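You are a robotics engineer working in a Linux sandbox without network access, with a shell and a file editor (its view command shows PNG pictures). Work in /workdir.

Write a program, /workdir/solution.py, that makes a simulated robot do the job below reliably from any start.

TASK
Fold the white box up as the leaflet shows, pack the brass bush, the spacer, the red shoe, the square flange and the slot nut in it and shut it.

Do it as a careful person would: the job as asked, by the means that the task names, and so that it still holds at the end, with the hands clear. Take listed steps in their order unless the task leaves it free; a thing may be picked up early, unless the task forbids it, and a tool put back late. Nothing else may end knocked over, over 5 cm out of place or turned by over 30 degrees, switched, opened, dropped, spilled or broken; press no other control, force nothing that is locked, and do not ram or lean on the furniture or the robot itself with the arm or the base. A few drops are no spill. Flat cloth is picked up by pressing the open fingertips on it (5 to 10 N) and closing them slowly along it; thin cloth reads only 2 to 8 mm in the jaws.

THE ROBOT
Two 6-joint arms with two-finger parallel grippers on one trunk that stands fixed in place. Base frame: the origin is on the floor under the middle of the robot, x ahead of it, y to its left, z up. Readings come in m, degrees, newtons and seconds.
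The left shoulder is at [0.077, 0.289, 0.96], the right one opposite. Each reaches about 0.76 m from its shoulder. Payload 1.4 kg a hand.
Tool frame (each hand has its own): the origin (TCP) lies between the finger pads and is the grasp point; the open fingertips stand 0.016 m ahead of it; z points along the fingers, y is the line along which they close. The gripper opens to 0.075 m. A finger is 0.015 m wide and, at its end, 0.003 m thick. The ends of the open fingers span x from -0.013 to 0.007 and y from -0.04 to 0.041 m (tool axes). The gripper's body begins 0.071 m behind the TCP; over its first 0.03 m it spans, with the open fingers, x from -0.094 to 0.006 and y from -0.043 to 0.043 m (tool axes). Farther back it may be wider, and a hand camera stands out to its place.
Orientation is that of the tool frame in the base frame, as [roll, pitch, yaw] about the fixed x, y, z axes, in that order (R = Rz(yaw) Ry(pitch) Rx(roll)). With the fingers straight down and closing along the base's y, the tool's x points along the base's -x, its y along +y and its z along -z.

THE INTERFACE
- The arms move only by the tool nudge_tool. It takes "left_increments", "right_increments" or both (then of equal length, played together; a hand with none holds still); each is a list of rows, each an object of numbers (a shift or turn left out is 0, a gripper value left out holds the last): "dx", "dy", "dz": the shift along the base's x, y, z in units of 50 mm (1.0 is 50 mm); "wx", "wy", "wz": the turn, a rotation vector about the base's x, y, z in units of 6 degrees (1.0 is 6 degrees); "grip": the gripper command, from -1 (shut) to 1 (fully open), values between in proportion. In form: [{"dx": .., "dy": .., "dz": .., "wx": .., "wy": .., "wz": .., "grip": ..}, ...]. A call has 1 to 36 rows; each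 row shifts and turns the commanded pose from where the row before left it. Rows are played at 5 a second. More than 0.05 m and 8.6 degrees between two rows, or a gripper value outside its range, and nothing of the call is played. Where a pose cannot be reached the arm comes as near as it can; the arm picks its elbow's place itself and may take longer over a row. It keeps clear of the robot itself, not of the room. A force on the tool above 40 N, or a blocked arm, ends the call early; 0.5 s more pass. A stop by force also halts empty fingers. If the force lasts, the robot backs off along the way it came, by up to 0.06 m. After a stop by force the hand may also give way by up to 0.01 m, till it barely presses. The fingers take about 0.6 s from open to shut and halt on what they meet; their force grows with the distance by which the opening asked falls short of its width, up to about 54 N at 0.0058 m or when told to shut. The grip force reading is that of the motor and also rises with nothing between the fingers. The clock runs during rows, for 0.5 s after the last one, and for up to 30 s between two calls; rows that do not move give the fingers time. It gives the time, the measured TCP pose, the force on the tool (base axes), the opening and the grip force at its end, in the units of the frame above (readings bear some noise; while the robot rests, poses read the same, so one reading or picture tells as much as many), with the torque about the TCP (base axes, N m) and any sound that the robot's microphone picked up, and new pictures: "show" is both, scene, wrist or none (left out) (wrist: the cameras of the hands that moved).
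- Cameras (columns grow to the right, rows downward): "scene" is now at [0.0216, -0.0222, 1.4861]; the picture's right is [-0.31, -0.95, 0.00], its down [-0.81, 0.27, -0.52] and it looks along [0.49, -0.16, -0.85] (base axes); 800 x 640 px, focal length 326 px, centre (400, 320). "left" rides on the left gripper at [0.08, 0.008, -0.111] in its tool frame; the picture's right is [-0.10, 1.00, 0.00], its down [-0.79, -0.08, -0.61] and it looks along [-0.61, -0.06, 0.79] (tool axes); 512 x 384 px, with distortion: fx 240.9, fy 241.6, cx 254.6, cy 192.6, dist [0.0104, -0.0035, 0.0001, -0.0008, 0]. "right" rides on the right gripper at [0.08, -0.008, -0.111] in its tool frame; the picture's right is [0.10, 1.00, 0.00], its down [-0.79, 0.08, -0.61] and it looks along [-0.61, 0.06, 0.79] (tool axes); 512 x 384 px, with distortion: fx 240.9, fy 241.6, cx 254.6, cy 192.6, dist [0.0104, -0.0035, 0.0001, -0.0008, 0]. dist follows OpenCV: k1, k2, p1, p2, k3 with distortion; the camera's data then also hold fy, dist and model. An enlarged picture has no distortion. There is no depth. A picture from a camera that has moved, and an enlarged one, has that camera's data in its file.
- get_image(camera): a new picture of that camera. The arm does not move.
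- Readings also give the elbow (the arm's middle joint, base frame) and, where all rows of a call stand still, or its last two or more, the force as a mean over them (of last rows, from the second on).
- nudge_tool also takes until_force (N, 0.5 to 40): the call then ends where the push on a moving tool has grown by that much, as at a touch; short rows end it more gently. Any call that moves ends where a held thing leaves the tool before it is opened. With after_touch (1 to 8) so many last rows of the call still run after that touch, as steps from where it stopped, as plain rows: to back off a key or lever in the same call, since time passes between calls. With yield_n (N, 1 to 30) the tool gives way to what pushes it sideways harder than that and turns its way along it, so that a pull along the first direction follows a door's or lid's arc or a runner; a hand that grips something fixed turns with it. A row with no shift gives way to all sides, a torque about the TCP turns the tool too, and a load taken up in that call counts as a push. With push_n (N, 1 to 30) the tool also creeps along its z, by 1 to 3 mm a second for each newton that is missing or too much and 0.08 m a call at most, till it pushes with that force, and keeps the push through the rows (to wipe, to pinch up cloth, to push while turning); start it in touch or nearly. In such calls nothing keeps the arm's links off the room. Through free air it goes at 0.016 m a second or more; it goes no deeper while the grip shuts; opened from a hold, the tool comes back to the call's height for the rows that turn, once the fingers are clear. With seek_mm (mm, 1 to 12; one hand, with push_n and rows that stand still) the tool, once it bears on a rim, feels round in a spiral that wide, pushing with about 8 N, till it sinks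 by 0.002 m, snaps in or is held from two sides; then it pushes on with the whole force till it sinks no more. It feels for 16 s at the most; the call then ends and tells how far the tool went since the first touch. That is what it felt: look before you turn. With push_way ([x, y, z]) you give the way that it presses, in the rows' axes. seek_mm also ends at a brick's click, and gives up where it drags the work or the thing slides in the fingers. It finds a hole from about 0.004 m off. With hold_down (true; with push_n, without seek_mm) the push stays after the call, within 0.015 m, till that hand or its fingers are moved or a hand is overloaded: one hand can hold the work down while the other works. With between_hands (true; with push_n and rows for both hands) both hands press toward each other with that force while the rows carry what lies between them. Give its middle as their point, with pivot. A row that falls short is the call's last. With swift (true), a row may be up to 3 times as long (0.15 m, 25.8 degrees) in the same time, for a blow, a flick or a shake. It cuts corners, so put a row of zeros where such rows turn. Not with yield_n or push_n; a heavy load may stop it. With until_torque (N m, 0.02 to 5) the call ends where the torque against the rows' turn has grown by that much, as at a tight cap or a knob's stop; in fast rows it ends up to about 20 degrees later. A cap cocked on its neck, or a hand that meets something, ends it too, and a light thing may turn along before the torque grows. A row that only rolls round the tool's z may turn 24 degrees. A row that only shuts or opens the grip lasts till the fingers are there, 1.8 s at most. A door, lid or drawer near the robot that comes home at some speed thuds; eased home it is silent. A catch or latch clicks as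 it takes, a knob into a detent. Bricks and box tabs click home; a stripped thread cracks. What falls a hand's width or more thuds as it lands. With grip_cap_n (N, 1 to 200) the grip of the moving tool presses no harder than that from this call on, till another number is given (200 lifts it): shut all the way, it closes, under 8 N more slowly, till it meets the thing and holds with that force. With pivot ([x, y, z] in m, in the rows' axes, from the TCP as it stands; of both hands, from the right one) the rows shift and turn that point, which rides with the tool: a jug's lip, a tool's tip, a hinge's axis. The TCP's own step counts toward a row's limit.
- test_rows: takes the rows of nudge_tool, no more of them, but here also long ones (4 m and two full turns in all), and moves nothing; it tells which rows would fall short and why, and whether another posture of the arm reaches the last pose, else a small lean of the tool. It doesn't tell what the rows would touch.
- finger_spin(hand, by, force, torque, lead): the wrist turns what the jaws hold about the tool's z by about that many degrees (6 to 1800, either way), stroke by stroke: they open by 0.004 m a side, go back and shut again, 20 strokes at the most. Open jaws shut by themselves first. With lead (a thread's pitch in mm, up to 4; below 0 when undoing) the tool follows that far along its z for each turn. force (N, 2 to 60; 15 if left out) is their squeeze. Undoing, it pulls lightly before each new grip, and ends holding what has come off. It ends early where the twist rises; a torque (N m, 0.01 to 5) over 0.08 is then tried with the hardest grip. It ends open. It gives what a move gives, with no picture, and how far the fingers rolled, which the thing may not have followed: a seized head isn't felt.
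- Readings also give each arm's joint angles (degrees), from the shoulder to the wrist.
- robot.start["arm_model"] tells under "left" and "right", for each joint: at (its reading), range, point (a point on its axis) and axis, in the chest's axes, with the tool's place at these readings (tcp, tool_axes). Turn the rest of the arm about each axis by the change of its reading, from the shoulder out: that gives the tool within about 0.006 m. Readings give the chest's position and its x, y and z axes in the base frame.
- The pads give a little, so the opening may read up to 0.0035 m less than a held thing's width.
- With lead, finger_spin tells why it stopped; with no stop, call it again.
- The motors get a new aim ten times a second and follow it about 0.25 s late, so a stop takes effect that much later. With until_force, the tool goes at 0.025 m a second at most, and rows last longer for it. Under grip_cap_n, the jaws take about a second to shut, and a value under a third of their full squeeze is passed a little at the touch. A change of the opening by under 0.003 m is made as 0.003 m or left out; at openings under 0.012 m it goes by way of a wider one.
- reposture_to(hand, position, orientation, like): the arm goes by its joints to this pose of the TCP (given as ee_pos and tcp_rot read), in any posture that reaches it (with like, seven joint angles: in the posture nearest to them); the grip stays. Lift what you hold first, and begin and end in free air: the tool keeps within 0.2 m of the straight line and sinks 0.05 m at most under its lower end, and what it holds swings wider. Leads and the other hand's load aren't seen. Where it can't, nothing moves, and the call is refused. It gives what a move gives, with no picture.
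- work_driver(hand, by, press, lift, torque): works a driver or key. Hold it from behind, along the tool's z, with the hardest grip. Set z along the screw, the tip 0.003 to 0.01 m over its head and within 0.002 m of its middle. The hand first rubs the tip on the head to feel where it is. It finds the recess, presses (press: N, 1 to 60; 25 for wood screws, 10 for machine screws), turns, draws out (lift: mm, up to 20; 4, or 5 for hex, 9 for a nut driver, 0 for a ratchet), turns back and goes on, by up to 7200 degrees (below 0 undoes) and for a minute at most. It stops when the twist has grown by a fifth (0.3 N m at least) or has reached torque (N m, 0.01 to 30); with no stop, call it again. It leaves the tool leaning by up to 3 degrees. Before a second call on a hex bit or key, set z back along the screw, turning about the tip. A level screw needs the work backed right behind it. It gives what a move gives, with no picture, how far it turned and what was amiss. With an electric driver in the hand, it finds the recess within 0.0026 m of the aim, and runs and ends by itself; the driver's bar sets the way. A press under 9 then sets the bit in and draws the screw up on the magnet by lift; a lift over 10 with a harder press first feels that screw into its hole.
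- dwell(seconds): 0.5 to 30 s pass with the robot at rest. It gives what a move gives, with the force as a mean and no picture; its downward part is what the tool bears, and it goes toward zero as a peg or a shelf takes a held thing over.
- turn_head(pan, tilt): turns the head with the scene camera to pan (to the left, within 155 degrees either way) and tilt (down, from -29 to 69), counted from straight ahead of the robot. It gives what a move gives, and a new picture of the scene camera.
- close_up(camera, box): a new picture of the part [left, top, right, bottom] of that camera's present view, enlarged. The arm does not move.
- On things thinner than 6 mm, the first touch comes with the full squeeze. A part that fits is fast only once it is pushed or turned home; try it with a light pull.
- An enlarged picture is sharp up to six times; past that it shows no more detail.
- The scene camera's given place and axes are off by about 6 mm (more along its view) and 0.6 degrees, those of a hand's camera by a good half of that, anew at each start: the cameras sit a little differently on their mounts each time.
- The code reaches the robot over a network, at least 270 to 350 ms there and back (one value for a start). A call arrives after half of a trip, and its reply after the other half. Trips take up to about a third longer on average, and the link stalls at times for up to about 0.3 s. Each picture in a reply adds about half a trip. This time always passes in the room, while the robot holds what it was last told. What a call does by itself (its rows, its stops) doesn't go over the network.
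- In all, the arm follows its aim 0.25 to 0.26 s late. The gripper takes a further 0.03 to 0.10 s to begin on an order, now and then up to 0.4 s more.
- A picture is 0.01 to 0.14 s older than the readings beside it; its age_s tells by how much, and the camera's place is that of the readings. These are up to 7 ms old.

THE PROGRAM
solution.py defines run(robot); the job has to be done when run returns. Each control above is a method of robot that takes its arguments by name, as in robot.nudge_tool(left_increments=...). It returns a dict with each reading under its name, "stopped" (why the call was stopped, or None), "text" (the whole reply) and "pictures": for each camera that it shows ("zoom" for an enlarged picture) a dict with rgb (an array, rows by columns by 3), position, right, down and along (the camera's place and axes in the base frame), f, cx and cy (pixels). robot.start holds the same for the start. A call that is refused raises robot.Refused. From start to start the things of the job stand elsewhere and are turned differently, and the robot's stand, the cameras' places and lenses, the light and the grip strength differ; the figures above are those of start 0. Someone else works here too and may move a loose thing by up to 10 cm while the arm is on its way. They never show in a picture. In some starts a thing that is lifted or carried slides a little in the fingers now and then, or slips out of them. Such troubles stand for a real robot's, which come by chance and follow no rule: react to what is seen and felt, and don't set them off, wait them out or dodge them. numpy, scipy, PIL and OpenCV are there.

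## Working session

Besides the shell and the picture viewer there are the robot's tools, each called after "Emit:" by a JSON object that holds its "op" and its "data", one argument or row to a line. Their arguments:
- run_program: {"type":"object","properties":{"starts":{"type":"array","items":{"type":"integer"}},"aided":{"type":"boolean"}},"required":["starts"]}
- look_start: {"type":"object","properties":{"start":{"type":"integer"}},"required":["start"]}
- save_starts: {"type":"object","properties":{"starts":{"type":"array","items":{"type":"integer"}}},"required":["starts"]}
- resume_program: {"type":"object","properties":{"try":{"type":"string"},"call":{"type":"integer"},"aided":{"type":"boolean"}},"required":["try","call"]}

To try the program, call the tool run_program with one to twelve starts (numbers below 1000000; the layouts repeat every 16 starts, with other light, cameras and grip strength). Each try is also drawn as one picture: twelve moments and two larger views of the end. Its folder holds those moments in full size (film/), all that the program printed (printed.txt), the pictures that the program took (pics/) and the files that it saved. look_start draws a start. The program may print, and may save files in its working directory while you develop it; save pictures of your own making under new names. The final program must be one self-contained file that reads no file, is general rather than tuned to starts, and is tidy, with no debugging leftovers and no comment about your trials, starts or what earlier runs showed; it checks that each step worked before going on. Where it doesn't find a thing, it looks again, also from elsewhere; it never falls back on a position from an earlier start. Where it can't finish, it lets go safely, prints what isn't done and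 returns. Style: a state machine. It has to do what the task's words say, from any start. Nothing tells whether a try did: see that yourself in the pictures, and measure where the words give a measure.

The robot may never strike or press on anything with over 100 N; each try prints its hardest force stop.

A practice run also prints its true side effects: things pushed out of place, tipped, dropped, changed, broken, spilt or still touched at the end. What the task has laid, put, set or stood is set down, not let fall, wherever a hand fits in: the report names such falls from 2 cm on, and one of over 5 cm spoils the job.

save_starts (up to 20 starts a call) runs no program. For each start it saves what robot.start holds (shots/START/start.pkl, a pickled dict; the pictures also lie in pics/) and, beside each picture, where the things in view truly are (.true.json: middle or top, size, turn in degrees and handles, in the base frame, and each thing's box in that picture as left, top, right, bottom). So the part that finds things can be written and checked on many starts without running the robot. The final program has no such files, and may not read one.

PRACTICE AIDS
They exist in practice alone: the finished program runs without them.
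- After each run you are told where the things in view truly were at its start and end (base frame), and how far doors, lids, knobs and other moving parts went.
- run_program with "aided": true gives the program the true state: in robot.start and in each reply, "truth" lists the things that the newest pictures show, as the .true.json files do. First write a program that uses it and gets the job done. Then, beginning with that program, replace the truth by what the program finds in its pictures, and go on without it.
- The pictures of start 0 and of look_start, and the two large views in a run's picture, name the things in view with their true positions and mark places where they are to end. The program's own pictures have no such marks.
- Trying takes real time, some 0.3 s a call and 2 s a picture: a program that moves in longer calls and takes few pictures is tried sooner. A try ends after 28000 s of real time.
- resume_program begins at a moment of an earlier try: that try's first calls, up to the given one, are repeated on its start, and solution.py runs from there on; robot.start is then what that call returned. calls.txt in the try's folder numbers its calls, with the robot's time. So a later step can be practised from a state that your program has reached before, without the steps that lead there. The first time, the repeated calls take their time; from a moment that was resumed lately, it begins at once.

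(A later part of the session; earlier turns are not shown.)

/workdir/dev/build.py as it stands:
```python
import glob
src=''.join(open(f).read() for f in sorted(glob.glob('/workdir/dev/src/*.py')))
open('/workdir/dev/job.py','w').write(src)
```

```bash
cd /workdir; cat dev/src/a_base.py dev/src/b_box.py
```

```text
"""Folds the white mailer box, packs five parts in it and shuts it.

The box frame has its origin on the table under the middle of the floor, Y toward the front wall and
Z up. Places in it are given in millimetres, places in the base frame in metres, angles in degrees.
"""
from collections import namedtuple

import cv2
import numpy as np
from scipy.ndimage import gaussian_filter, map_coordinates
from scipy.optimize import least_squares
from scipy.spatial.transform import Rotation

X, Y, Z = np.eye(3)


class Setback(Exception):
    """A step did not work; it may be tried again."""


# ---------------------------------------------------------------------------------------- geometry

def vec(*values):
    return np.array(values, float)


def unit(v):
    return v / np.linalg.norm(v)


def sin(degrees):
    return np.sin(np.radians(degrees))


def cos(degrees):
    return np.cos(np.radians(degrees))


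def wrap(degrees, period=360):
    return (degrees + period / 2) % period - period / 2


def skew(v):
    return np.array([[0, -v[2], v[1]], [v[2], 0, -v[0]], [-v[1], v[0], 0]])


def exp_rot(v):
    return cv2.Rodrigues(np.array(v, float))[0]


def log_rot(R):
    return Rotation.from_matrix(R).as_rotvec()


def turn(axis, degrees):
    return exp_rot(axis * np.radians(degrees))


def tilt(toward, degrees):
    """The turn that swings hanging fingers toward a level direction."""
    return turn(np.cross(toward, Z), degrees)


def hanging(x_axis):
    """Tool orientation with the fingers straight down."""
    return np.c_[x_axis, np.cross(-Z, x_axis), -Z]


def corners(xs, ys, zs):
    return np.array([(x, y, z) for x in xs for y in ys for z in zs], float)


# -------------------------------------------------------------------------------------------- arms

OPEN = 75

# A tool pose in the base frame, the opening in mm (None keeps it) and the wrench that the tool exerts.
Way = namedtuple("Way", "p R gap load", defaults=(None, np.zeros(6)))


def fingertip(R, y=0.0):
    """The lowest point of a finger's end (tool axes, mm) at the place y along the jaws."""
    return vec(np.clip(-40 * R[2, 0], -6, 6), y, 16)


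def hand_hulls(gap):
    """Convex pieces of a hand (tool axes, mm): two fingers, rail, motor and camera."""
    sections = ((16, -6, 6.5, 0, 3), (-35, -53, 7, 1, 17), (-54, -95, 7.5, 2, 24), (-72, -95, 7.5, 2, 27))
    fingers = [np.vstack([corners((x0, x1), (side * (gap / 2 + y0), side * (gap / 2 + y1)), (z,))
                          for z, x0, x1, y0, y1 in sections]) for side in (1, -1)]
    return fingers + [corners((-95, 8), (-43, 43), (-92, -65)), corners((-74, -14), (-30, 30), (-190, -92)),
                      corners((-14, 95), (-20, 20), (-132, -100))]


class Arm:
    """Kinematics of one arm, a fitted model of how it differs from its readings, and its command."""

    JOINTS = [0, 1, 3, 4, 5, 6]
    STIFFNESS = vec(320, 360, 320, 16, 14, 10)
    SEED = vec(20, 20, 100, 50, 90, 0)

    def __init__(self, name, start):
        model, chest = start["arm_model"][name], vec(*start["chest position"])
        self.name = name
        self.zero, self.range, self.points, axes = (
            np.array(model[key], float)[self.JOINTS] for key in ("at", "range", "point", "axis"))
        self.points += chest
        self.axes = axes / np.linalg.norm(axes, axis=1)[:, None]
        self.tcp = model["tcp"] + chest
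        self.tool = Rotation.from_matrix(np.transpose(model["tool_axes"])).as_matrix()
        self.errors = np.zeros(24)
        self.views = []
        self.update(start)
        self.yield_command()

    def update(self, reply):
        self.q = vec(*reply[self.name + "_joint angles"])[self.JOINTS]
        self.gap = 1000 * reply[self.name + "_finger_gap"]
        self.read = (vec(*reply[self.name + "_ee_pos"]),
                     Rotation.from_euler("xyz", reply[self.name + "_tcp_rot"], degrees=True).as_matrix())

    def yield_command(self):
        """Takes the present pose as the commanded one, as the robot does after a stop."""
        self.command, self.aim = self.read, self.pose()

    def pose(self):
        error = self.error(self.q)
        return Way(self.read[0] + error[3:], exp_rot(error[:3]) @ self.read[1])

    def chain(self, q):
        R, t, points, axes = np.eye(3), np.zeros(3), [], []
        for point, axis, angle in zip(self.points, self.axes, np.radians(q - self.zero)):
            points.append(R @ point + t)
            axes.append(R @ axis)
            step = exp_rot(axes[-1] * angle)
            R, t = step @ R, step @ (t - points[-1]) + points[-1]
        p, points, axes = R @ self.tcp + t, np.array(points), np.array(axes)
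        return p, R @ self.tool, points, np.vstack([np.cross(axes, p - points).T, axes.T])

    def solve(self, p, R, q=SEED):
        """Joint angles for a pose as read, and whether they reach it."""
        weight = vec(1, 1, 1, 0.2, 0.2, 0.2)
        for _ in range(60):
            now_p, now_R, _, J = self.chain(q)
            miss = weight * np.r_[p - now_p, log_rot(R @ now_R.T)]
            if np.linalg.norm(miss) < 1e-4:
                break
            J = J * weight[:, None]
            step = np.degrees(J.T @ np.linalg.solve(J @ J.T + 1e-4 * np.eye(6), miss))
            q, before = np.clip(q + step * min(1, 20 / np.abs(step).max()), *self.range.T), q
            if np.abs(q - before).max() < 1e-2:
                break
        return q, np.linalg.norm(miss) < 1e-3

    def basis(self, q):
        """Turn and shift of the hand per unit of joint offset, sag, shoulder error and camera mount."""
        p, R, points, J = self.chain(q)
        masses = ((1, 1.3, points[1:3].mean(0)), (2, 1.0, points[2:4].mean(0)), (3, 0.45, points[4]),
                  (4, 0.4, points[5]), (5, 0.7, p + R @ vec(-0.04, 0, -0.09)))
        gravity = [sum(-9.8 * mass * (at - points[j]) @ np.cross(Z, J[3:, j]) for link, mass, at in masses
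                       if link >= j) for j in range(6)]
        J, one, none = np.roll(J, 3, 0), np.eye(3), np.zeros((3, 3))
        return np.hstack([J * 0.03, J * gravity * [0, 0.001, 0.001, 0.008, 0.008, 0.008],
                          np.vstack([one, -skew(p - self.points[0])]) * 0.012, np.vstack([none, one]) * 0.008,
                          np.vstack([R, skew(R @ vec(0.08, 0, -0.111)) @ R]) * 0.006, np.vstack([none, R]) * 0.005])

    def error(self, q):
        return self.basis(q)[:, :18] @ self.errors[:18]

    def learn(self, correction, weight):
        """Refits the error model with one more measured correction of the hand camera's pose."""
        self.views.append((weight @ self.basis(self.q), weight @ correction))
        A, b = (np.concatenate(part) for part in zip(*self.views))
        self.errors = np.linalg.solve(A.T @ A + np.eye(len(self.errors)), A.T @ b)

    def order(self, way, q=SEED):
        """The pose to command so that the tool truly stands at a way and exerts its load."""
        for _ in range(2):
            error = self.error(q)
            p, R = way.p - error[3:], exp_rot(-error[:3]) @ way.R
            q, reached = self.solve(p, R, q)
        J = self.chain(q)[3]
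        give = J @ (J.T @ way.load / self.STIFFNESS)
        return (p + give[:3], exp_rot(give[3:]) @ R), q, reached

    def margin(self, ways):
        """The least room in degrees that the joints have at these ways; below zero if out of reach."""
        least, q = 90.0, self.SEED
        for way in ways:
            _, q, reached = self.order(way, q)
            if not reached:
                return -1.0
            least = min(least, *(q - self.range[:, 0]), *(self.range[:, 1] - q), q[2] - 20)
        return least

    def above(self, way, height):
        """An unloaded way some millimetres over this one, drawn toward the shoulder where reach is short."""
        inward = unit((self.points[0] - way.p) * (1, 1, 0))
        options = [Way(way.p + (Z + share * inward) * height / 1000, way.R, way.gap) for share in (0, 0.15, 0.3, 0.6)]
        return next((option for option in options if self.margin([option]) > 3), options[-1])

    def effort(self):
        """The force that the tool exerts, from how far the joints give."""
        J = self.chain(self.q)[3]
        lag = np.r_[self.command[0] - self.read[0], log_rot(self.command[1] @ self.read[1].T)]
        weight = 1 / vec(0.8, 1.0, 0.8, 0.15, 0.12, 0.1)
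        torque = self.STIFFNESS * np.linalg.solve(J, lag)
        return np.linalg.lstsq(J[:3].T * weight[:, None], torque * weight, rcond=None)[0]


# --------------------------------------------------------------------------------------------- box

CARD = 2.8
Panel = namedtuple("Panel", "parent hinge out outline")


def make_panels():
    """The flat blank: each panel's parent, a point of its crease, the way it sticks out, its outline."""
    def both(half):
        return half + [(-x, y) for x, y in half[::-1]]

    panels = {
        "floor": (None, (0, 0), Y, both([(86.5, -81.5), (86.5, 81.5)])),
        "front": ("floor", (0, 81.5), Y, both([(87, 81.5), (87, 130.7)])),
        "top": ("front", (0, 130.7), Y, both([(83.4, 130.7), (83.4, 137.4)])),
        "inner": ("top", (0, 137.4), Y,
                  both([(83.4, 137.4), (81.2, 183.7), (65, 183.7), (63, 186.6), (31, 186.6), (29, 183.7)])),
        "back": ("floor", (0, -81.5), -Y, both([(86.5, -130.9), (86.5, -81.5)])),
        "lid": ("back", (0, -130.9), -Y, both([(82.5, -284), (82.5, -130.9)])),
        "tuck": ("lid", (0, -284), -Y, both([(65.4, -323), (76.4, -284)]))}
    for sign, side in ((1, "far"), (-1, "near")):
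        for name, parent, (hinge_x, hinge_y), out, outline in (
                (side, "floor", (86.5, 0), sign * X, [(86.5, -78.5), (135.7, -78.5), (135.7, 78.5), (86.5, 78.5)]),
                (side + " front ear", side, (86.5, 78.5), Y,
                 [(89.7, 78.5), (133.7, 78.5), (133.7, 117.5), (124.3, 137.6), (89.7, 137.6)]),
                (side + " back ear", side, (86.5, -78.5), -Y,
                 [(89.7, -135), (124.3, -135), (133.7, -114.5), (133.7, -78.5), (89.7, -78.5)]),
                (side + " wing", "lid", (82.5, -215), sign * X,
                 [(82.5, -136.5), (82.5, -277), (122.6, -261), (122.6, -181), (114, -165), (106, -153),
                  (98, -145), (90, -139.5)])):
            panels[name] = (parent, (sign * hinge_x, hinge_y), out, [(sign * x, y) for x, y in outline][::sign])
    return {name: Panel(parent, vec(*hinge, CARD / 2), out, np.array(outline, "f4"))
            for name, (parent, hinge, out, outline) in panels.items()}


def make_rim(step=3):
    """Points on the panels' outlines: panel number, place, outward normal and whether the card is cut there."""
    slots = [np.array([(x - 18, 72.4), (x - 18, 76.7), (x + 18, 76.7), (x + 18, 72.4)], "f4") for x in (47, -47)]
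    rim = []
    for number, outline in [*enumerate(panel.outline for panel in PANELS.values()), *((0, slot) for slot in slots)]:
        for a, b in zip(outline, np.roll(outline, -1, 0)):
            count = int(np.linalg.norm(b - a) / step)
            normal = unit(b - a)[::-1] * (1, -1)
            for k in range(count):
                point = a + (b - a) * (k + 0.5) / count
                beyond = tuple(map(float, point + 0.6 * normal))
                cut = any(outline is slot for slot in slots) or all(
                    cv2.pointPolygonTest(panel.outline, beyond, False) < 0 for panel in PANELS.values())
                rim.append((number, *point, *normal, cut))
    rim = np.array(rim)
    flat = np.zeros((len(rim), 1))
    return rim[:, 0].astype(int), np.c_[rim[:, 1:3], flat + CARD / 2], np.c_[rim[:, 3:5], flat], rim[:, 5] > 0


def make_chart():
    """The number of the panel at each millimetre of the flat blank, 255 beside it."""
    chart = np.full((700, 700), 255, "u1")
    for number, panel in enumerate(PANELS.values()):
        cv2.fillPoly(chart, [((panel.outline + 350) * 16).astype("i4")], number, shift=4)
    return chart


PANELS = make_panels()
RIM_PANEL, RIM_POINT, RIM_NORMAL, RIM_CUT = make_rim()
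CHART = make_chart()


def set_after(peak):
    """The angle that a crease keeps after it was bent this far."""
    return 0.6 * max(peak - 15, 0)


def crease_moment(angle, length):
    """N mm that it takes to bend a crease of this length on beyond an angle."""
    return 1.2 * length * np.radians(0.4 * angle + 9)


class Box:
    """Where the box stands and how far each crease is bent."""

    def __init__(self, x, y, yaw, table, angles=None):
        self.origin, self.yaw, self.R = vec(x, y, table), yaw, turn(Z, yaw)
        self.angles = dict(angles or {})

    def changed(self, shift=(0, 0, 0), **angles):
        return Box(*(self.origin[:2] + shift[:2]), self.yaw + shift[2], self.origin[2], {**self.angles, **angles})

    def place(self, point):
        return self.origin + point @ self.R.T / 1000

    def local(self, p):
        return 1000 * (p - self.origin) @ self.R

    def way(self, point, R, tip, force=np.zeros(3), gap=None):
        """The way that puts a point of the tool (tip) on a point of the box and exerts a force there."""
        R, force = self.R @ R, self.R @ force
        lever = R @ tip / 1000
        return Way(self.place(point) - lever, R, gap, np.r_[force, np.cross(lever, force)])

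    def frames(self):
        """For each panel the turn and shift from the flat blank to its present place in the box frame."""
        frames = {None: (np.eye(3), np.zeros(3))}
        for name, panel in PANELS.items():
            R, t = frames[panel.parent]
            bend = tilt(panel.out, self.angles.get(name, 0))
            frames[name] = R @ bend, R @ (panel.hinge - bend @ panel.hinge) + t
        return tuple(np.array(part) for part in zip(*(frames[name] for name in PANELS)))

    def covers(self, eye, targets):
        """For rays from the eye to targets (box frame), the share of the way at which they first meet card."""
        first = np.full(len(targets), np.inf)
        for number, (R, t) in enumerate(zip(*self.frames())):
            start, along = (eye - t) @ R, (targets - eye) @ R
            share = (CARD / 2 * (1 + np.sign(start[2] - CARD / 2)) - start[2]) / (along[:, 2] + 1e-9)
            column, row = np.clip(np.round(start[:2] + share[:, None] * along[:, :2]) + 350, 0, 699).astype(int).T
            first = np.where((CHART[row, column] == number) & (share > 0), np.minimum(first, share), first)
        return first
```

```bash
cd /workdir; cat dev/src/c_vision.py dev/src/d_cell.py
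```

```text
# ------------------------------------------------------------------------------------------ vision

def project(camera, points):
    ray = (points - camera["position"]) @ np.c_[camera["right"], camera["down"], camera["along"]]
    depth = np.maximum(ray[..., 2], 1e-3)
    x, y = ray[..., 0] / depth, ray[..., 1] / depth
    if "dist" in camera:
        k1, k2, p1, p2 = camera["dist"][:4]
        r = np.minimum(x * x + y * y, 4)
        grow = 1 + k1 * r + k2 * r * r
        x, y = x * grow + 2 * p1 * x * y + p2 * (r + 2 * x * x), y * grow + p1 * (r + 2 * y * y) + 2 * p2 * x * y
    return np.stack([camera["cx"] - 0.5 + camera["f"] * x, camera["cy"] - 0.5 + camera.get("fy", camera["f"]) * y], -1)


def corrected(camera, correction, about):
    """The camera turned about a point by the first three numbers and shifted by the last three."""
    R = exp_rot(correction[:3])
    return dict(camera, position=R @ (camera["position"] - about) + about + correction[3:],
                **{axis: R @ camera[axis] for axis in ("right", "down", "along")})


def sample(image, uv):
    return map_coordinates(image, [uv[..., 1], uv[..., 0]], order=1, mode="nearest")


def paint_hull(mask, camera, points):
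    ahead = (points - camera["position"]) @ camera["along"] > 0.01
    if ahead.sum() > 2:
        hull = cv2.convexHull(np.clip(project(camera, points[ahead]), -2e4, 2e4).astype("i4"))
        cv2.fillConvexPoly(mask, hull, 1)


class View:
    """A picture with its camera's best known pose and a mask of what the robot itself hides."""

    def __init__(self, camera, hulls):
        self.camera = camera
        self.white = np.log(gaussian_filter(camera["rgb"][..., 2].astype("f4"), 0.7) + 12)
        hidden = np.zeros(self.white.shape, "u1")
        for hull in hulls:
            paint_hull(hidden, camera, hull)
        self.hidden = cv2.dilate(hidden, np.ones((15, 15), "u1"))
        self.hidden[:4] = self.hidden[-4:] = self.hidden[:, :4] = self.hidden[:, -4:] = 1

    def shows(self, uv):
        return sample(self.hidden, uv) == 0

    def rim(self, box, chosen, outward=0.0):
        """Places of rim points on the faces that are turned to the camera, in the box frame."""
        R, t = (part[RIM_PANEL[chosen]] for part in box.frames())
        points = np.einsum("nij,nj->ni", R, RIM_POINT[chosen] + outward * RIM_NORMAL[chosen]) + t
        facing = np.sign(((box.local(self.camera["position"]) - points) * R[:, :, 2]).sum(1))
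        return points + R[:, :, 2] * facing[:, None] * CARD / 2

    def outline(self, box):
        """The rim points at which white card should be seen to end."""
        eye, every = box.local(self.camera["position"]), np.arange(len(RIM_PANEL))
        points, beyond = self.rim(box, every), self.rim(box, every, 4.0)
        sight = eye - points
        distance = np.linalg.norm(sight, axis=1)
        in_view = (1 - box.covers(eye, points)) * distance < 4
        normal = box.frames()[0][RIM_PANEL, :, 2]
        broad = np.abs((sight * normal).sum(1)) > 0.12 * distance
        cut_shows = RIM_CUT & ((sight * (beyond - points)).sum(1) > 1.4 * distance)
        return every[in_view & broad & (cut_shows | np.isinf(box.covers(eye, beyond)))]

    def contrast(self, box, chosen, width, camera=None):
        """How much whiter the picture is inside than outside at each rim point; nan where it is hidden."""
        inner, outer = (project(camera or self.camera, box.place(self.rim(box, chosen, outward)))
                        for outward in (-width, width))
        step = np.clip(sample(self.white, inner) - sample(self.white, outer), -0.3, 0.3) / 0.3
        return np.where(self.shows(inner) & self.shows(outer), step, np.nan)

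    def edges(self, box, camera, reach):
        """The rim points that have an edge within reach (pixels), with that edge's place and normal."""
        chosen = self.outline(box)
        points, beyond = self.rim(box, chosen), self.rim(box, chosen, 1.0)
        along = np.cross(box.frames()[0][RIM_PANEL[chosen], :, 2], beyond - points)
        uv, uv_along, uv_beyond = (project(camera, box.place(p)) for p in (points, points + along, beyond))
        normal = (uv_along - uv)[:, ::-1] * (1, -1)
        normal *= np.sign(((uv_beyond - uv) * normal).sum(1, keepdims=True)) / (
            np.linalg.norm(normal, axis=1, keepdims=True) + 1e-9)
        offsets = np.arange(-reach - 1, reach + 1.01, 0.5)
        profile = sample(self.white, uv[:, None] + offsets[None, :, None] * normal[:, None])
        drop, offsets = profile[:, :-4] - profile[:, 4:], offsets[2:-2]
        peaks = (drop >= np.roll(drop, 1, 1)) & (drop >= np.roll(drop, -1, 1))
        best = np.argmax(np.minimum(drop, 0.35) * np.exp(-0.5 * (offsets / reach) ** 2) * peaks, 1)
        best = best.clip(1, len(offsets) - 2)
        before, peak, after = (drop[np.arange(len(best)), best + k] for k in (-1, 0, 1))
        offset = offsets[best] + 0.25 * np.clip((before - after) / np.minimum(before - 2 * peak + after, -1e-6), -2, 2)
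        found = self.shows(uv) & (peak > 0.08)
        return chosen[found], (uv + offset[:, None] * normal)[found], normal[found], self.shows(uv).sum()

    def fit(self, model, spread, coarse):
        """Fits numbers of known spread so that model(numbers) = (box, camera) matches the picture's edges.

        Returns the numbers, their information matrix and the share of the outline that matched.
        """
        numbers, width = np.zeros(len(spread)), spread / 2
        chosen, random = self.outline(model(numbers)[0])[::2], np.random.default_rng(0)
        for band in (12, 9, 6, 4) if coarse else ():
            tries = numbers + random.normal(size=(120, len(spread))) * width * (np.arange(120) > 0)[:, None]
            scores = [np.nansum(self.contrast(box, chosen, band, camera)) for box, camera in map(model, tries)]
            best = tries[np.argsort(scores)[-12:]]
            numbers, width = best.mean(0), best.std(0) * 1.1
        for reach in (10, 8, 6, 4, 3, 2):
            chosen, target, normal, expected = self.edges(*model(numbers), reach)
            if len(chosen) < 30:
                return numbers, np.diag(spread ** -2), 0.0

            def misses(scaled):
                box, camera = model(scaled * spread)
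                uv = project(camera, box.place(self.rim(box, chosen)))
                return np.r_[((uv - target) * normal).sum(1), scaled]

            result = least_squares(misses, numbers / spread, loss="cauchy", f_scale=reach / 4, max_nfev=8)
            numbers = result.x * spread
        jacobian = result.jac / spread
        return numbers, jacobian.T @ jacobian, (np.abs(result.fun[:len(chosen)]) < 1.2).sum() / expected


# ------------------------------------------------------------------------------------------ motion

class Cell:
    """The robot: moves along ways and pictures with corrected cameras."""

    def __init__(self, robot):
        self.robot = robot
        self.left, self.right = Arm("left", robot.start), Arm("right", robot.start)
        self.arms = self.left, self.right
        self.scene = robot.start["pictures"]["scene"]
        self.scene_error = np.zeros(6)

    def call(self, control, **arguments):
        try:
            reply = getattr(self.robot, control)(**arguments)
        except self.robot.Refused as refusal:
            raise Setback(f"{control} was refused: {refusal}") from None
        if "left_ee_pos" in reply:
            for arm in self.arms:
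                arm.update(reply)
        return reply

    def plan(self, arm, ways, step=30, swing=7):
        """Rows that go through the ways on straight lines, by at most step (mm) and swing (degrees) each."""
        rows, start, q, command = [], arm.aim, arm.q, arm.command
        for goal in ways:
            shift, spin, load = goal.p - start.p, log_rot(goal.R @ start.R.T), goal.load - start.load
            count = int(0.98 + max(0.5, 1000 * np.linalg.norm(shift) / step, np.degrees(np.linalg.norm(spin)) / swing,
                                   np.linalg.norm(load[:3]) / 5))
            for share in np.arange(1, count + 1) / count:
                way = Way(start.p + share * shift, exp_rot(share * spin) @ start.R, None, start.load + share * load)
                order, q, reached = arm.order(way, q)
                if not reached:
                    raise Setback(f"the {arm.name} arm cannot reach far enough")
                delta = np.r_[(order[0] - command[0]) / 0.05, np.degrees(log_rot(order[1] @ command[1].T)) / 6]
                parts = int(1.02 + max(np.linalg.norm(delta[:3]), np.linalg.norm(delta[3:]) / 1.4))
                row = dict(zip(("dx", "dy", "dz", "wx", "wy", "wz"), map(float, delta / parts)))
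                if goal.gap is not None:
                    row["grip"] = float(np.clip(2 * goal.gap / OPEN - 1, -1, 1))
                command = order
                rows += [row] * parts
            start = goal
        return rows, command, start._replace(gap=None)

    def play(self, plans, rest=0, **options):
        """Plays the plans of one or both arms together, then some rows of rest."""
        length = max(len(rows) for rows, _, _ in plans.values()) + rest
        padded = {arm.name + "_increments": rows + [{}] * (length - len(rows)) for arm, (rows, _, _) in plans.items()}
        for first in range(0, length, 36):
            reply = self.call("nudge_tool", **{key: rows[first:first + 36] for key, rows in padded.items()}, **options)
            trouble = reply["stopped"] or next((f"{key}: {reply[key]}" for key in reply if "reach" in key), None)
            if trouble:
                for arm in plans:
                    arm.yield_command()
                raise Setback(f"a move was stopped ({trouble})")
        for arm, (_, command, aim) in plans.items():
            arm.command, arm.aim = command, aim

    def move(self, arm, ways, step=30, swing=7, **options):
        self.play({arm: self.plan(arm, ways, step, swing)}, **options)

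    def travel(self, arm, goal, then=(), **options):
        """Swings the joints evenly to a way in free air, without dipping under the line between the ends."""
        def lowest(way):
            return way.p[2] + (np.vstack(hand_hulls(OPEN)) @ way.R[2]).min() / 1000

        _, end, reached = arm.order(goal)
        if not reached:
            raise Setback(f"the {arm.name} arm cannot reach far enough")
        begin, ways = arm.order(arm.aim, arm.q)[1], []
        count = int(np.abs(end - begin).max() / 12) + 1
        for share in np.arange(1, count) / count:
            q = begin + share * (end - begin)
            (p, R), error = arm.chain(q)[:2], arm.error(q)
            way = Way(p + error[3:], exp_rot(error[:3]) @ R, goal.gap)
            dip = (1 - share) * lowest(arm.aim) + share * lowest(goal) - lowest(way)
            raised = way._replace(p=way.p + Z * max(dip, 0))
            ways.append(raised if arm.order(raised, q)[2] else way)
        self.move(arm, [*ways, goal], step=40, **options)
        if then:
            self.move(arm, then)

    def rise(self, arm, height):
        """Takes the load off, then lifts the hand by some millimetres."""
        eased = [arm.aim._replace(load=np.zeros(6))] * 2 if arm.aim.load.any() else []
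        self.move(arm, [*eased, arm.above(arm.aim, height)])

    def park(self, arm):
        """Swings the arm out to its side, where it hides nothing from the scene camera."""
        self.travel(arm, Way(*arm.chain(vec(-45, 0, 95, 72, 90, 0))[:2]))

    def hulls(self):
        """Convex pieces of both arms in the base frame."""
        cube, pieces = corners(*[(-0.045, 0.045)] * 3), []
        for arm in self.arms:
            hand, joints = arm.pose(), arm.chain(arm.q)[2]
            pieces += [hand.p + hull @ hand.R.T / 1000 for hull in hand_hulls(arm.gap)]
            pieces += [np.vstack([a + cube, b + cube]) for a, b in zip(joints[1:-1], joints[2:])]
        return pieces

    def hand_view(self, arm):
        camera = self.call("get_image", camera=arm.name)["pictures"][arm.name]
        own, hulls = 9 * self.arms.index(arm), self.hulls()
        return View(corrected(camera, arm.basis(arm.q) @ arm.errors, arm.read[0]),
                    hulls[own:own + 3] + hulls[9 - own:18 - own])

    def scene_view(self, middle=None, radius=0.0):
        """A new picture of the scene camera, or of its part round a point."""
        if middle is None:
            camera = self.call("get_image", camera="scene")["pictures"]["scene"]
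        else:
            half = self.scene["f"] * radius / np.linalg.norm(middle - self.scene["position"])
            u, v = project(self.scene, middle)
            window = [float(edge) for edge in (u - half, v - 0.8 * half, u + half, v + 0.8 * half)]
            camera = self.call("close_up", camera="scene", box=window)["pictures"]["zoom"]
        return View(corrected(camera, self.scene_error, self.scene["position"]), self.hulls())

    def face(self, point):
        """Turns the head to a point."""
        ray = point - self.scene["position"]
        pan, down = np.degrees([np.arctan2(ray[1], ray[0]), np.arctan2(-ray[2], np.hypot(*ray[:2]))])
        self.scene = self.call("turn_head", pan=float(pan), tilt=float(min(down, 69)))["pictures"]["scene"]
```

```bash
cd /workdir; cat dev/src/e_job.py; cat dev/harness.py
```

```text
# --------------------------------------------------------------------------------------------- job

class Job(Cell):
    def __init__(self, robot):
        super().__init__(robot)
        self.box = None

    def ground(self, point):
        """How low a finger can go at a point of the box frame."""
        return 0.0 if self.box.place(point)[0] > self.edge - 0.015 else -4.0

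    # ---- postures

    def posture(self, arm, options, needs):
        """The first of the options for which the arm reaches all ways that needs(option) gives."""
        margins = []
        for option in options:
            margins.append(arm.margin(needs(option)))
            if margins[-1] > 12:
                return option
        if max(margins) < 0:
            raise Setback(f"the {arm.name} arm cannot reach the box")
        return options[int(np.argmax(margins))]

    def inward(self, arm, lean):
        """Jaws across the box, fingers leaning from the arm's own end of the box toward its middle."""
        own = Y if arm is self.left else -Y
        return tilt(-own, lean) @ hanging(own)

    def hold(self, arm, x, y):
        """Pins the floor to the table with the shut fingers."""
        def way(R, height, push=0):
            return self.box.way(vec(x, y, height), R, fingertip(R), -push * Z, 0)

        options = [tilt(X, ahead) @ self.inward(arm, lean) for lean in (43, 50, 35) for ahead in (0, 12)]
        R = self.posture(arm, options, lambda R: [way(R, 0), way(R, 90)])
        self.travel(arm, way(R, 90))
        self.move(arm, [way(R, 15), way(R, 8), way(R, CARD - 1, 3), way(R, CARD - 1, 3), way(R, CARD - 1, 30)],
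                  grip_cap_n=10)

    def calibrate(self, arm, spots):
        """Learns the arm's errors from hand camera pictures of the blank."""
        for point, R in spots:
            way = self.box.way(point, R, fingertip(R), gap=OPEN)
            if arm.margin([way]) < 3:
                continue
            self.travel(arm, way, rest=2)
            self.check_hand(arm)

    def check_hand(self, arm):
        view, hand, known = self.hand_view(arm), arm.pose().p, len(arm.views)
        spread = np.repeat([0.08, 0.02], 3) / min(1 + known, 5)
        correction, information, match = view.fit(
            lambda numbers: (self.box, corrected(view.camera, numbers, hand)), spread, known < 4)
        if match > 0.6:
            doubt = 4 * np.linalg.inv(information) + np.diag(np.repeat([0.002, 0.0007], 3) ** 2)
            arm.learn(arm.basis(arm.q) @ arm.errors + correction, np.linalg.cholesky(np.linalg.inv(doubt)).T)
        return correction, match

    def slide(self, goal):
        """Drags the blank toward a goal with the open fingertips; it turns with them only while it slides."""
        arm, start, push = self.right, self.box, 12
        shift = np.r_[(goal.origin - start.origin)[:2], goal.yaw - start.yaw]
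        spot, detour = vec(0, -20, CARD - 1), np.clip(0.0028 * abs(shift[2]) - np.linalg.norm(shift[:2]) / 2, 0, 0.05)
        path = [start.changed(share * shift - detour * (1 - abs(2 * share - 1)) * Y) for share in np.linspace(0, 1, 13)]

        def way(box, R, height=0, force=np.zeros(3)):
            return box.way(spot + height * Z, R, fingertip(R), force @ box.R, OPEN)

        options = [turn(Z, yaw) @ tilt(X, 12) @ hanging(-X) for yaw in (0, 25, -25)]
        R = self.posture(arm, options, lambda R: [way(box, R, height) for box in path[::6] for height in (0, 70)])
        self.travel(arm, way(start, R, 70))
        self.move(arm, [way(start, R, 12), way(start, R, 0, -3 * Z), way(start, R, 0, -push * Z)]
                  + [way(box, R, 0, push * (0.8 * unit(box.origin - before.origin) - Z))
                     for before, box in zip(path, path[1:])], step=12, rest=1)
        self.move(arm, [way(goal, R, 0, -push * Z)])
        self.rise(arm, 70)
        self.park(arm)

    # ---- flaps

    def prise(self, arm, hinge, out, length, R):
        """Sets a first bend into a flap that lies flat, so that its edge stays off the table.

        One finger stands on the card behind the crease, the other is drawn against the flap's edge, and
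        the hand rocks on the standing finger.
        """
        outer, wide = np.sign(R[:, 1] @ out), length + 18

        def way(rock, gap, push=0, height=CARD - 0.5, jaws=None):
            rocked = tilt(out, rock) @ R
            foot = hinge * (1, 1, 0) - 11 * out + height * Z
            return self.box.way(foot, rocked, fingertip(rocked, -outer * gap / 2), -push * Z, jaws)

        rock = next((rock for rock in (28, 24, 20, 17) if arm.margin([way(rock, length + 11)]) > 3), 14)
        self.travel(arm, arm.above(way(-3, wide, jaws=wide), 80))
        for _ in range(1 if rock > 20 else 2):
            self.move(arm, [way(-3, wide, height=14), way(-3, wide, height=7), way(-3, wide, 4), way(-3, wide, 4),
                            way(-3, wide, 25)])
            self.move(arm, [way(-3, length + 11, 25, jaws=0)], rest=3, grip_cap_n=18)
            held = arm.gap
            if not length < held < wide - 2:
                raise Setback("the finger missed the flap's edge")
            self.move(arm, [way(rock, held, 25)], swing=4)
            slipped = arm.gap < length - 25
            self.move(arm, [way(rock, wide, 15, jaws=wide)] * 2 + [way(rock, wide), way(rock, wide, height=14)],
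                      grip_cap_n=200)
            if slipped:
                raise Setback("the flap's edge slipped off the finger")

    def arc(self, hinge, out, length, crease, R, angle, push=True, extra=0):
        """The way at which the outer finger holds a flap at this angle: first by its edge, then by its back."""
        along, behind = cos(angle) * out + sin(angle) * Z, sin(angle) * out - cos(angle) * Z
        if angle < 90:
            point = hinge + length * along + CARD / 2 * behind
            point[2] = np.clip(point[2] - 13, self.ground(point), 0.7 * length)
            force = -np.interp(angle, (45, 80), (6, 4.5)) * out
        else:
            radius = min(0.7 * length / sin(min(angle, 150)), length - 11)
            point = hinge + radius * along + CARD / 2 * behind
            force = -(crease_moment(angle, crease) / radius + 1 + extra) * behind
        return self.box.way(point, R, fingertip(R, np.sign(R[:, 1] @ out) * OPEN / 2), force * push, OPEN)

    def sweep(self, arm, hinge, out, length, crease, R, angles):
        """Gets the outer finger behind the raised edge of a flap and takes it through the angles."""
        tip, start = fingertip(R, np.sign(R[:, 1] @ out) * OPEN / 2), hinge * (1, 1, 0) + (length + 6) * out
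        ground = self.ground(start - 10 * out)
        self.move(arm, [self.box.way(start + height * Z, R, tip, gap=OPEN) for height in (20, 20, 6, ground, ground)])
        self.move(arm, [self.arc(hinge, out, length, crease, R, angle) for angle in angles], step=15, rest=1)

    def crease(self, arm, name, length, crease, peak, options, hinge=None, extra=0):
        """Bends a flap that lies flat to the peak angle and lets it spring back."""
        out, hinge = PANELS[name].out, PANELS[name].hinge if hinge is None else hinge

        def needs(R):
            middle = hinge + length / 2 * out
            return [self.box.way(middle + height * Z, tilt(out, rock) @ R, fingertip(R))
                    for rock, height in ((-10, 20), (15, 10))]

        R = self.posture(arm, options, needs)
        self.prise(arm, hinge, out, length, R)
        R = tilt(out, -8) @ R
        self.sweep(arm, hinge, out, length, crease, R, np.r_[0, np.arange(10, peak, 12)])
        self.move(arm, [self.arc(hinge, out, length, crease, R, peak, extra=extra)], rest=2)
        self.move(arm, [self.arc(hinge, out, length + 4, crease, R, angle, False)
                        for angle in np.linspace(peak - 10, set_after(peak) - 15, 5)])
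        self.rise(arm, 55)
        self.box.angles[name] = set_after(peak)

    def fold_ear(self, arm, side, end, peak):
        """Takes an ear round with one finger, then pinches it against its side to set the crease."""
        name, lean = f"{side} {end} ear", self.box.angles[side]
        outward, hinge, flat = PANELS[side].out, PANELS[name].hinge, PANELS[name].out
        root = hinge + 13 * (cos(lean) * outward + sin(lean) * Z)
        inward = cos(lean) * Z - sin(lean) * outward

        def way(R, angle, gap, clear=0, height=0):
            along, behind = cos(angle) * flat + sin(angle) * inward, sin(angle) * flat - cos(angle) * inward
            point = root + 37 * along + (clear + 3 + 4 * sin(angle)) * behind
            point[2] = root[2] + height
            return self.box.way(point, R, fingertip(R, -np.sign(R[:, 1] @ outward) * gap / 2), gap=gap)

        def pinch(R, gap):
            return self.box.way(root - 34 * flat - max(gap - 6, 0) / 2 * outward, R, fingertip(R), gap=gap)

        options = [tilt(-outward, ahead) @ self.inward(arm, lean) for ahead in (10, 3, -5) for lean in (40, 30, 50)]
        R = self.posture(arm, options, lambda R: [way(R, 0, 0, 28, 65), way(R, 0, 0, 28), pinch(R, 0), way(R, 90, 70, 10, 65)])
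        self.travel(arm, way(R, 0, 0, 28, 65), grip_cap_n=200)
        self.move(arm, [way(R, 0, 0, 28)] * 2 + [way(R, angle, 0) for angle in range(0, 61, 15)]
                  + [way(R, 70, gap) for gap in (18, 36, 54, 70, 70)] + [way(R, angle, 70) for angle in (85, 100, 115, 130, 140)], step=15)
        gap = CARD + 40 * np.tan(np.radians(180 - peak)) if peak < 170 else 0
        self.move(arm, [pinch(R, gap)], rest=4)
        self.move(arm, [way(R, angle, 70) for angle in (150, 135, 120, 100, 75)], grip_cap_n=200)
        self.rise(arm, 65)
        self.box.angles[name] = set_after(peak)

    # ---- states

    def survey(self):
        for arm in self.arms:
            self.park(arm)
        self.face(vec(0.45, -0.1, 0.74))
        self.locate()
        self.calibrate(self.right, [(vec(x, y, 110), turn(Z, yaw) @ tilt(X, lean) @ hanging(-X))
                                    for x, y, yaw, lean in ((-60, -120, 0, 0), (-60, -60, 50, 15), (-90, -40, -30, 15))])
        self.park(self.right)
        return self.drag

    def drag(self):
        for _ in range(3):
            if np.linalg.norm(self.goal.origin - self.box.origin) < 0.012 and abs(self.goal.yaw - self.box.yaw) < 4:
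                break
            self.slide(self.goal)
            self.locate()
        return self.measure

    def measure(self):
        self.calibrate(self.right, [(vec(x, y, z), R) for x, y, z, R in (
            (0, -230, 90, self.inward(self.right, 0)), (-90, -200, 80, tilt(-X, 10) @ self.inward(self.right, 5)),
            (-90, -60, 110, self.inward(self.right, 20)), (90, -60, 110, tilt(X, 12) @ self.inward(self.right, 25)),
            (0, -270, 90, tilt(-Y, -15) @ tilt(X, 15) @ hanging(-X)))])
        self.park(self.right)
        self.calibrate(self.left, [(vec(x, y, z), R) for x, y, z, R in (
            (-40, 140, 110, tilt(-Y, 10) @ tilt(X, 15) @ hanging(-X)), (-90, 130, 100, self.inward(self.left, 10)),
            (0, 100, 110, self.inward(self.left, 25)), (90, 110, 110, tilt(X, 20) @ self.inward(self.left, 25)),
            (0, 80, 100, tilt(-Y, 35) @ tilt(X, 15) @ hanging(-X)), (-60, 40, 100, turn(Z, 40) @ self.inward(self.left, 25)),
            (0, 150, 80, tilt(X, 25) @ hanging(-X)))])
        return self.fold_sides

    def fold_sides(self):
        self.hold(self.left, 0, 68)
        for side in ("far", "near"):
            options = [self.inward(self.right, lean) for lean in (20, 30, 38, 45)]
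            hinge = PANELS[side].hinge - 45 * Y
            self.crease(self.right, side, 49.2, 157, 153, options, hinge, 13)
            self.box.angles[side] = 78
        self.rise(self.left, 80)
        return self.fold_front_ears

    def fold_front_ears(self):
        self.locate()
        self.hold(self.right, 0, -60)
        for side in ("far", "near"):
            self.fold_ear(self.left, side, "front", 152)
        return self.crease_inner

    def crease_inner(self):
        self.locate()
        options = [tilt(X, lean) @ hanging(-X) for lean in (15, 22, 30, 38)]
        self.crease(self.left, "inner", 46.3, 167, 176, options)
        self.box.angles.update(top=5, inner=85)
        return self.raise_front

    def raise_front(self):
        self.locate()
        arm = self.left

        def way(option, front, gap, clear=0, pull=0):
            base, share = option
            lean = self.box.angles["top"] + self.box.angles["inner"] - 90 + share * front
            R = tilt(Y, lean) @ base
            foot = PANELS["front"].hinge + 56 * (cos(front) * Y + sin(front) * Z)
            return self.box.way(foot + (22 + clear) * (cos(lean) * Z - sin(lean) * Y), R, fingertip(R),
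                                pull * (cos(front) * Z - sin(front) * Y), gap)

        options = [(tilt(X, lean) @ hanging(-X), share) for share in (0.8, 0.6, 0.4) for lean in (18, 26, 34)]
        option = self.posture(arm, options, lambda option: [way(option, 0, 40, 60), way(option, 0, 40), way(option, 48, 40)])
        self.travel(arm, way(option, 0, 40, 60))
        self.move(arm, [way(option, 0, 40), way(option, 0, 0)], rest=4, grip_cap_n=20)
        self.move(arm, [way(option, front, None, pull=2) for front in (10, 20, 30, 40, 48)], rest=2)
        self.move(arm, [way(option, 35, None), way(option, 22, None)] + [way(option, 22, 40)] * 3 + [way(option, 22, 40, 45)], grip_cap_n=200)
        self.rise(arm, 25)
        return self.roll_front

    def roll_front(self):
        self.locate()
        arm, hinge = self.left, PANELS["front"].hinge

        def way(base, slant, gap, height, y=81, push=5, jaws=None):
            R = tilt(-Y, slant) @ base
            return self.box.way(vec(0, y, height), R, fingertip(R, np.sign(R[:, 1] @ Y) * gap / 2), -push * Y,
                                gap if jaws is None else jaws)

        options = [tilt(X, lean) @ hanging(-X) for lean in (10, 18, 26, 34)]
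        base = self.posture(arm, options, lambda R: [way(R, 45, OPEN, 3, 130), way(R, 45, OPEN, 44), way(R, 0, 10, 20), way(R, 0, 30, 80)])
        self.travel(arm, way(base, 45, OPEN, 75, 150, 0))
        self.move(arm, [way(base, 45, OPEN, height, y, push) for y, height, push in (
            (145, 12, 0), (142, 3, 0), (128, 3, 0), (114, 4, 3), (107, 14, 4), (101, 25, 4), (92, 34, 5), (80, 38, 5))], step=15, rest=2)
        self.move(arm, [way(base, 45, gap, 38) for gap in (66, 58, 50, 42)])
        self.move(arm, [way(base, *values) for values in ((35, 38, 35), (20, 34, 31), (10, 32, 26), (0, 30, 22))], swing=5)
        self.move(arm, [way(base, 0, gap, 20, push=2) for gap in (24, 18)])
        self.move(arm, [way(base, 0, 10, 20, 83, 0, 0)], rest=4, grip_cap_n=25)
        self.move(arm, [way(base, 0, 30, 20, 93, 0)], rest=2, grip_cap_n=200)
        self.rise(arm, 60)
        self.box.angles.update(front=90, top=90, inner=90, far=90, near=90, **{"far front ear": 90, "near front ear": 90})
        return self.fold_back_ears

    def fold_back_ears(self):
        return None


def run(robot):
    job = Job(robot)
    state = job.survey
    while state:
        state = state()
"""Development harness: checkpoints, truth log, optional truth in place of vision."""
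import sys,pickle,os,traceback,time
sys.path.insert(0,'/workdir/dev')
exec(open('/workdir/dev/build.py').read())
import job
from job import *
np.set_printoptions(precision=1,suppress=True,linewidth=200)
TRUE={'front wall':'front','wall top':'top','inner wall':'inner','back wall':'back','lid':'lid','left side':'far','right side':'near','left front ear':'far front ear','right front ear':'near front ear','left back ear':'far back ear','right back ear':'near back ear','left lid wing':'far wing','right lid wing':'near wing','lid flap':'tuck'}
SHORT={'far front ear':'fF','near front ear':'nF','far back ear':'fB','near back ear':'nB','far wing':'fW','near wing':'nW'}
class Tap:
    def __init__(s,robot,n=0): s.r=robot; s.n=n; s.start=robot.start; s.Refused=robot.Refused; s.T={}; s.last=robot.start; s.shots=[]; s.note(robot.start)
    def note(s,r):
        s.now={x['name'].replace('white box ',''):x for x in r.get('truth') or []}; s.T.update(s.now)
    def __getattr__(s,k):
        def f(**a):
            r=getattr(s.r,k)(**a); s.n+=1; s.note(r)
            if 'left_ee_pos' in r: s.last=r
            return r
        return f
LOG=None
def log(*a): print(*a,file=LOG,flush=True)
class Dev(Job):
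    truthful=True
    def angles(s,fresh=True):
        T=s.robot.now if fresh else s.robot.T
        return {TRUE.get(n,n):t['now'] for n,t in T.items() if 'now' in t}
    def true_box(s):
        T=s.robot.T; b=T['white box']; yaw=wrap(b['yaw']-180); now=s.robot.now
        P=[(PANELS[TRUE[n]].hinge[:2]*([1,1]),np.array(now[n]['pivot'][:2])) for n in('front wall','back wall','left side','right side') if n in now]
        if len(P)>1:
            a=np.array([p for p,_ in P]); c=np.array([p for _,p in P])*1000; a0=a-a.mean(0); c0=c-c.mean(0)
            y=np.degrees(np.arctan2((a0[:,0]*c0[:,1]-a0[:,1]*c0[:,0]).sum(),(a0*c0).sum())); yaw=yaw+np.clip(y-yaw,-.5,.5)*.7
        return Box(*b['centre'][:2],yaw,.74,s.angles(False))
    def brief(s):
        T=s.robot.now; o=''
        if 'white box' in T and s.box: b=T['white box']; d=s.box.local(np.array(b['centre'])).round().astype(int); y=wrap(b['yaw']-180-s.box.yaw); o=(f"box{d} {y:.0f}" if abs(d).max()>1 or abs(y)>1 else '')+(f" tilt{b['tilt']}" if b['tilt'] else '')
        A=s.angles(); old=s.__dict__.setdefault('seen',{})
        o+=' '+' '.join(f'{SHORT.get(n,n)}={v:.0f}' for n,v in A.items() if abs(v-old.get(n,0))>.7)
        old.update({n:v for n,v in A.items() if abs(v-old.get(n,0))>.7})
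        return o
    def play(s,plans,**k):
        f=sys._getframe(1)
        if f.f_code.co_name=='move': f=f.f_back
        name=f.f_code.co_name; n=s.fine.get(name)
        def show():
            for arm in plans:
                p=arm.pose(); b=s.box or Box(0,0,0,.74); snd=' '.join(f'{k}:{v}' for k,v in s.robot.last.items() if 'sound' in k or 'hear' in k)
                tips=sorted([b.local(p.p+p.R@fingertip(p.R,y*arm.gap/2)/1000).round().astype(int) for y in((-1,1) if arm.gap>8 else (0,))],key=lambda t:t[2])
                log(s.robot.n,f'{name}:{f.f_lineno}',arm.name[0],*tips,f'g{arm.gap:.1f}','F',(arm.effort()@b.R).round().astype(int),s.brief(),snd,f'APART {s.apart():.0f}'*int(s.apart()<20))
            if s.film and s.box and name in s.film: s.peek()
            if name in s.probe: s.err(arm)
        if n and len(plans)==1:
            (arm,(rows,command,aim)),=plans.items()
            while len(rows)>n:
                p,R=arm.command
                for row in rows[:n]:
                    d=np.array([row.get(x,0) for x in('dx','dy','dz','wx','wy','wz')]); p,R=p+d[:3]*.05,exp_rot(np.radians(d[3:]*6))@R
                try: super().play({arm:(rows[:n],(p,R),aim)},**{**k,'rest':0})
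                finally: show()
                rows=rows[n:]
            plans={arm:(rows,command,aim)}
        try: super().play(plans,**k)
        finally:
            if not(name in('travel','rise') and s.quiet): show()
    def apart(s):
        H=s.hulls(); axes=np.vstack([np.eye(3),s.left.pose().R.T,s.right.pose().R.T]).T
        return 1000*min(np.maximum((a@axes).min(0)-(b@axes).max(0),(b@axes).min(0)-(a@axes).max(0)).max() for a in H[:5] for b in H[9:14])
    def err(s,arm):
        v=s.hand_view(arm); h=arm.pose(); b=s.true_box()
        x,i,m=v.fit(lambda n:(b,corrected(v.camera,n,h.p+h.R@[0,0,.016])),np.repeat([.03,.008],3),False)
        log('   err',np.degrees(x[:3]),x[3:]*1000@b.R,round(m,2),'sd',1000*np.sqrt(np.diag(np.linalg.inv(i)))[3:])
    def peek(s,r=.17):
        s.scene_view(s.box.place(vec(*s.focus)),r)
    def keep(s,kind,v):
        s.robot.shots.append(dict(n=s.robot.n,kind=kind,cam=v.camera,hidden=v.hidden,T=dict(s.robot.T),now=list(s.robot.now),box=s.box and (s.box.origin,s.box.yaw,dict(s.box.angles))))
    def locate(s,*a,**k):
        if not s.truthful:
            r=super().locate(*a,**k); log(s.robot.n,'locate',s.box.origin*1000,round(s.box.yaw,1),s.brief()); return r
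        v=s.scene_view(s.box.place(vec(0,-50,0)) if s.box else vec(.45,-.25,.74),.3 if s.box else .45)
        s.keep('scene',v); b=s.true_box()
        if s.box: b.angles=s.box.angles
        else: b.angles={}
        s.box=b; log(s.robot.n,'locate',b.origin*1000,round(b.yaw,1),s.brief())
    def check_hand(s,arm):
        x,m=super().check_hand(arm); log(s.robot.n,'hand',arm.name[0],np.degrees(x[:3]),x[3:]*1000,round(m,2)); return x,m
def run(robot,resume=None,stop=None,film=(),focus=(0,30,20),truthful=True,quiet=True,goal=(.44,-.12,2),cls=None,edge=.35,fine={},probe=()):
    global LOG
    LOG=open('log.txt','w'); saves={}; cls=cls or Dev
    if resume:
        saves=pickle.load(open(f'/workdir/runs/{resume[0]}/saves.pkl','rb')); saves={k:v for k,v in saves.items() if k<=resume[1]}
        name,blob=saves[resume[1]]; j=cls.__new__(cls); j.__dict__.update(pickle.loads(blob)); T=j.robot; j.robot=Tap(robot,resume[1]); j.robot.T={**T,**j.robot.T}
    else:
        j=cls(Tap(robot)); name='survey'; j.goal=Box(*goal,.74); j.edge=edge
    j.fine=fine; j.probe=probe; j.film,j.focus,j.truthful,j.quiet=film,focus,truthful,quiet
    try:
        while name:
            saves[j.robot.n]=(name,pickle.dumps({**j.__dict__,'robot':j.robot.T})); log('==',name,j.robot.n,j.robot.last.get('time_s'))
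            if name==stop: break
            nxt=getattr(j,name)(); name=nxt and nxt.__name__
    except Setback as e: log('SETBACK',e); print('SETBACK',e)
    except Exception: log(traceback.format_exc()); print('EXCEPTION')
    finally:
        if j.box: j.peek(); log('end',j.angles())
        pickle.dump(saves,open('saves.pkl','wb')); pickle.dump(j.robot.shots,open('shots.pkl','wb'))
```

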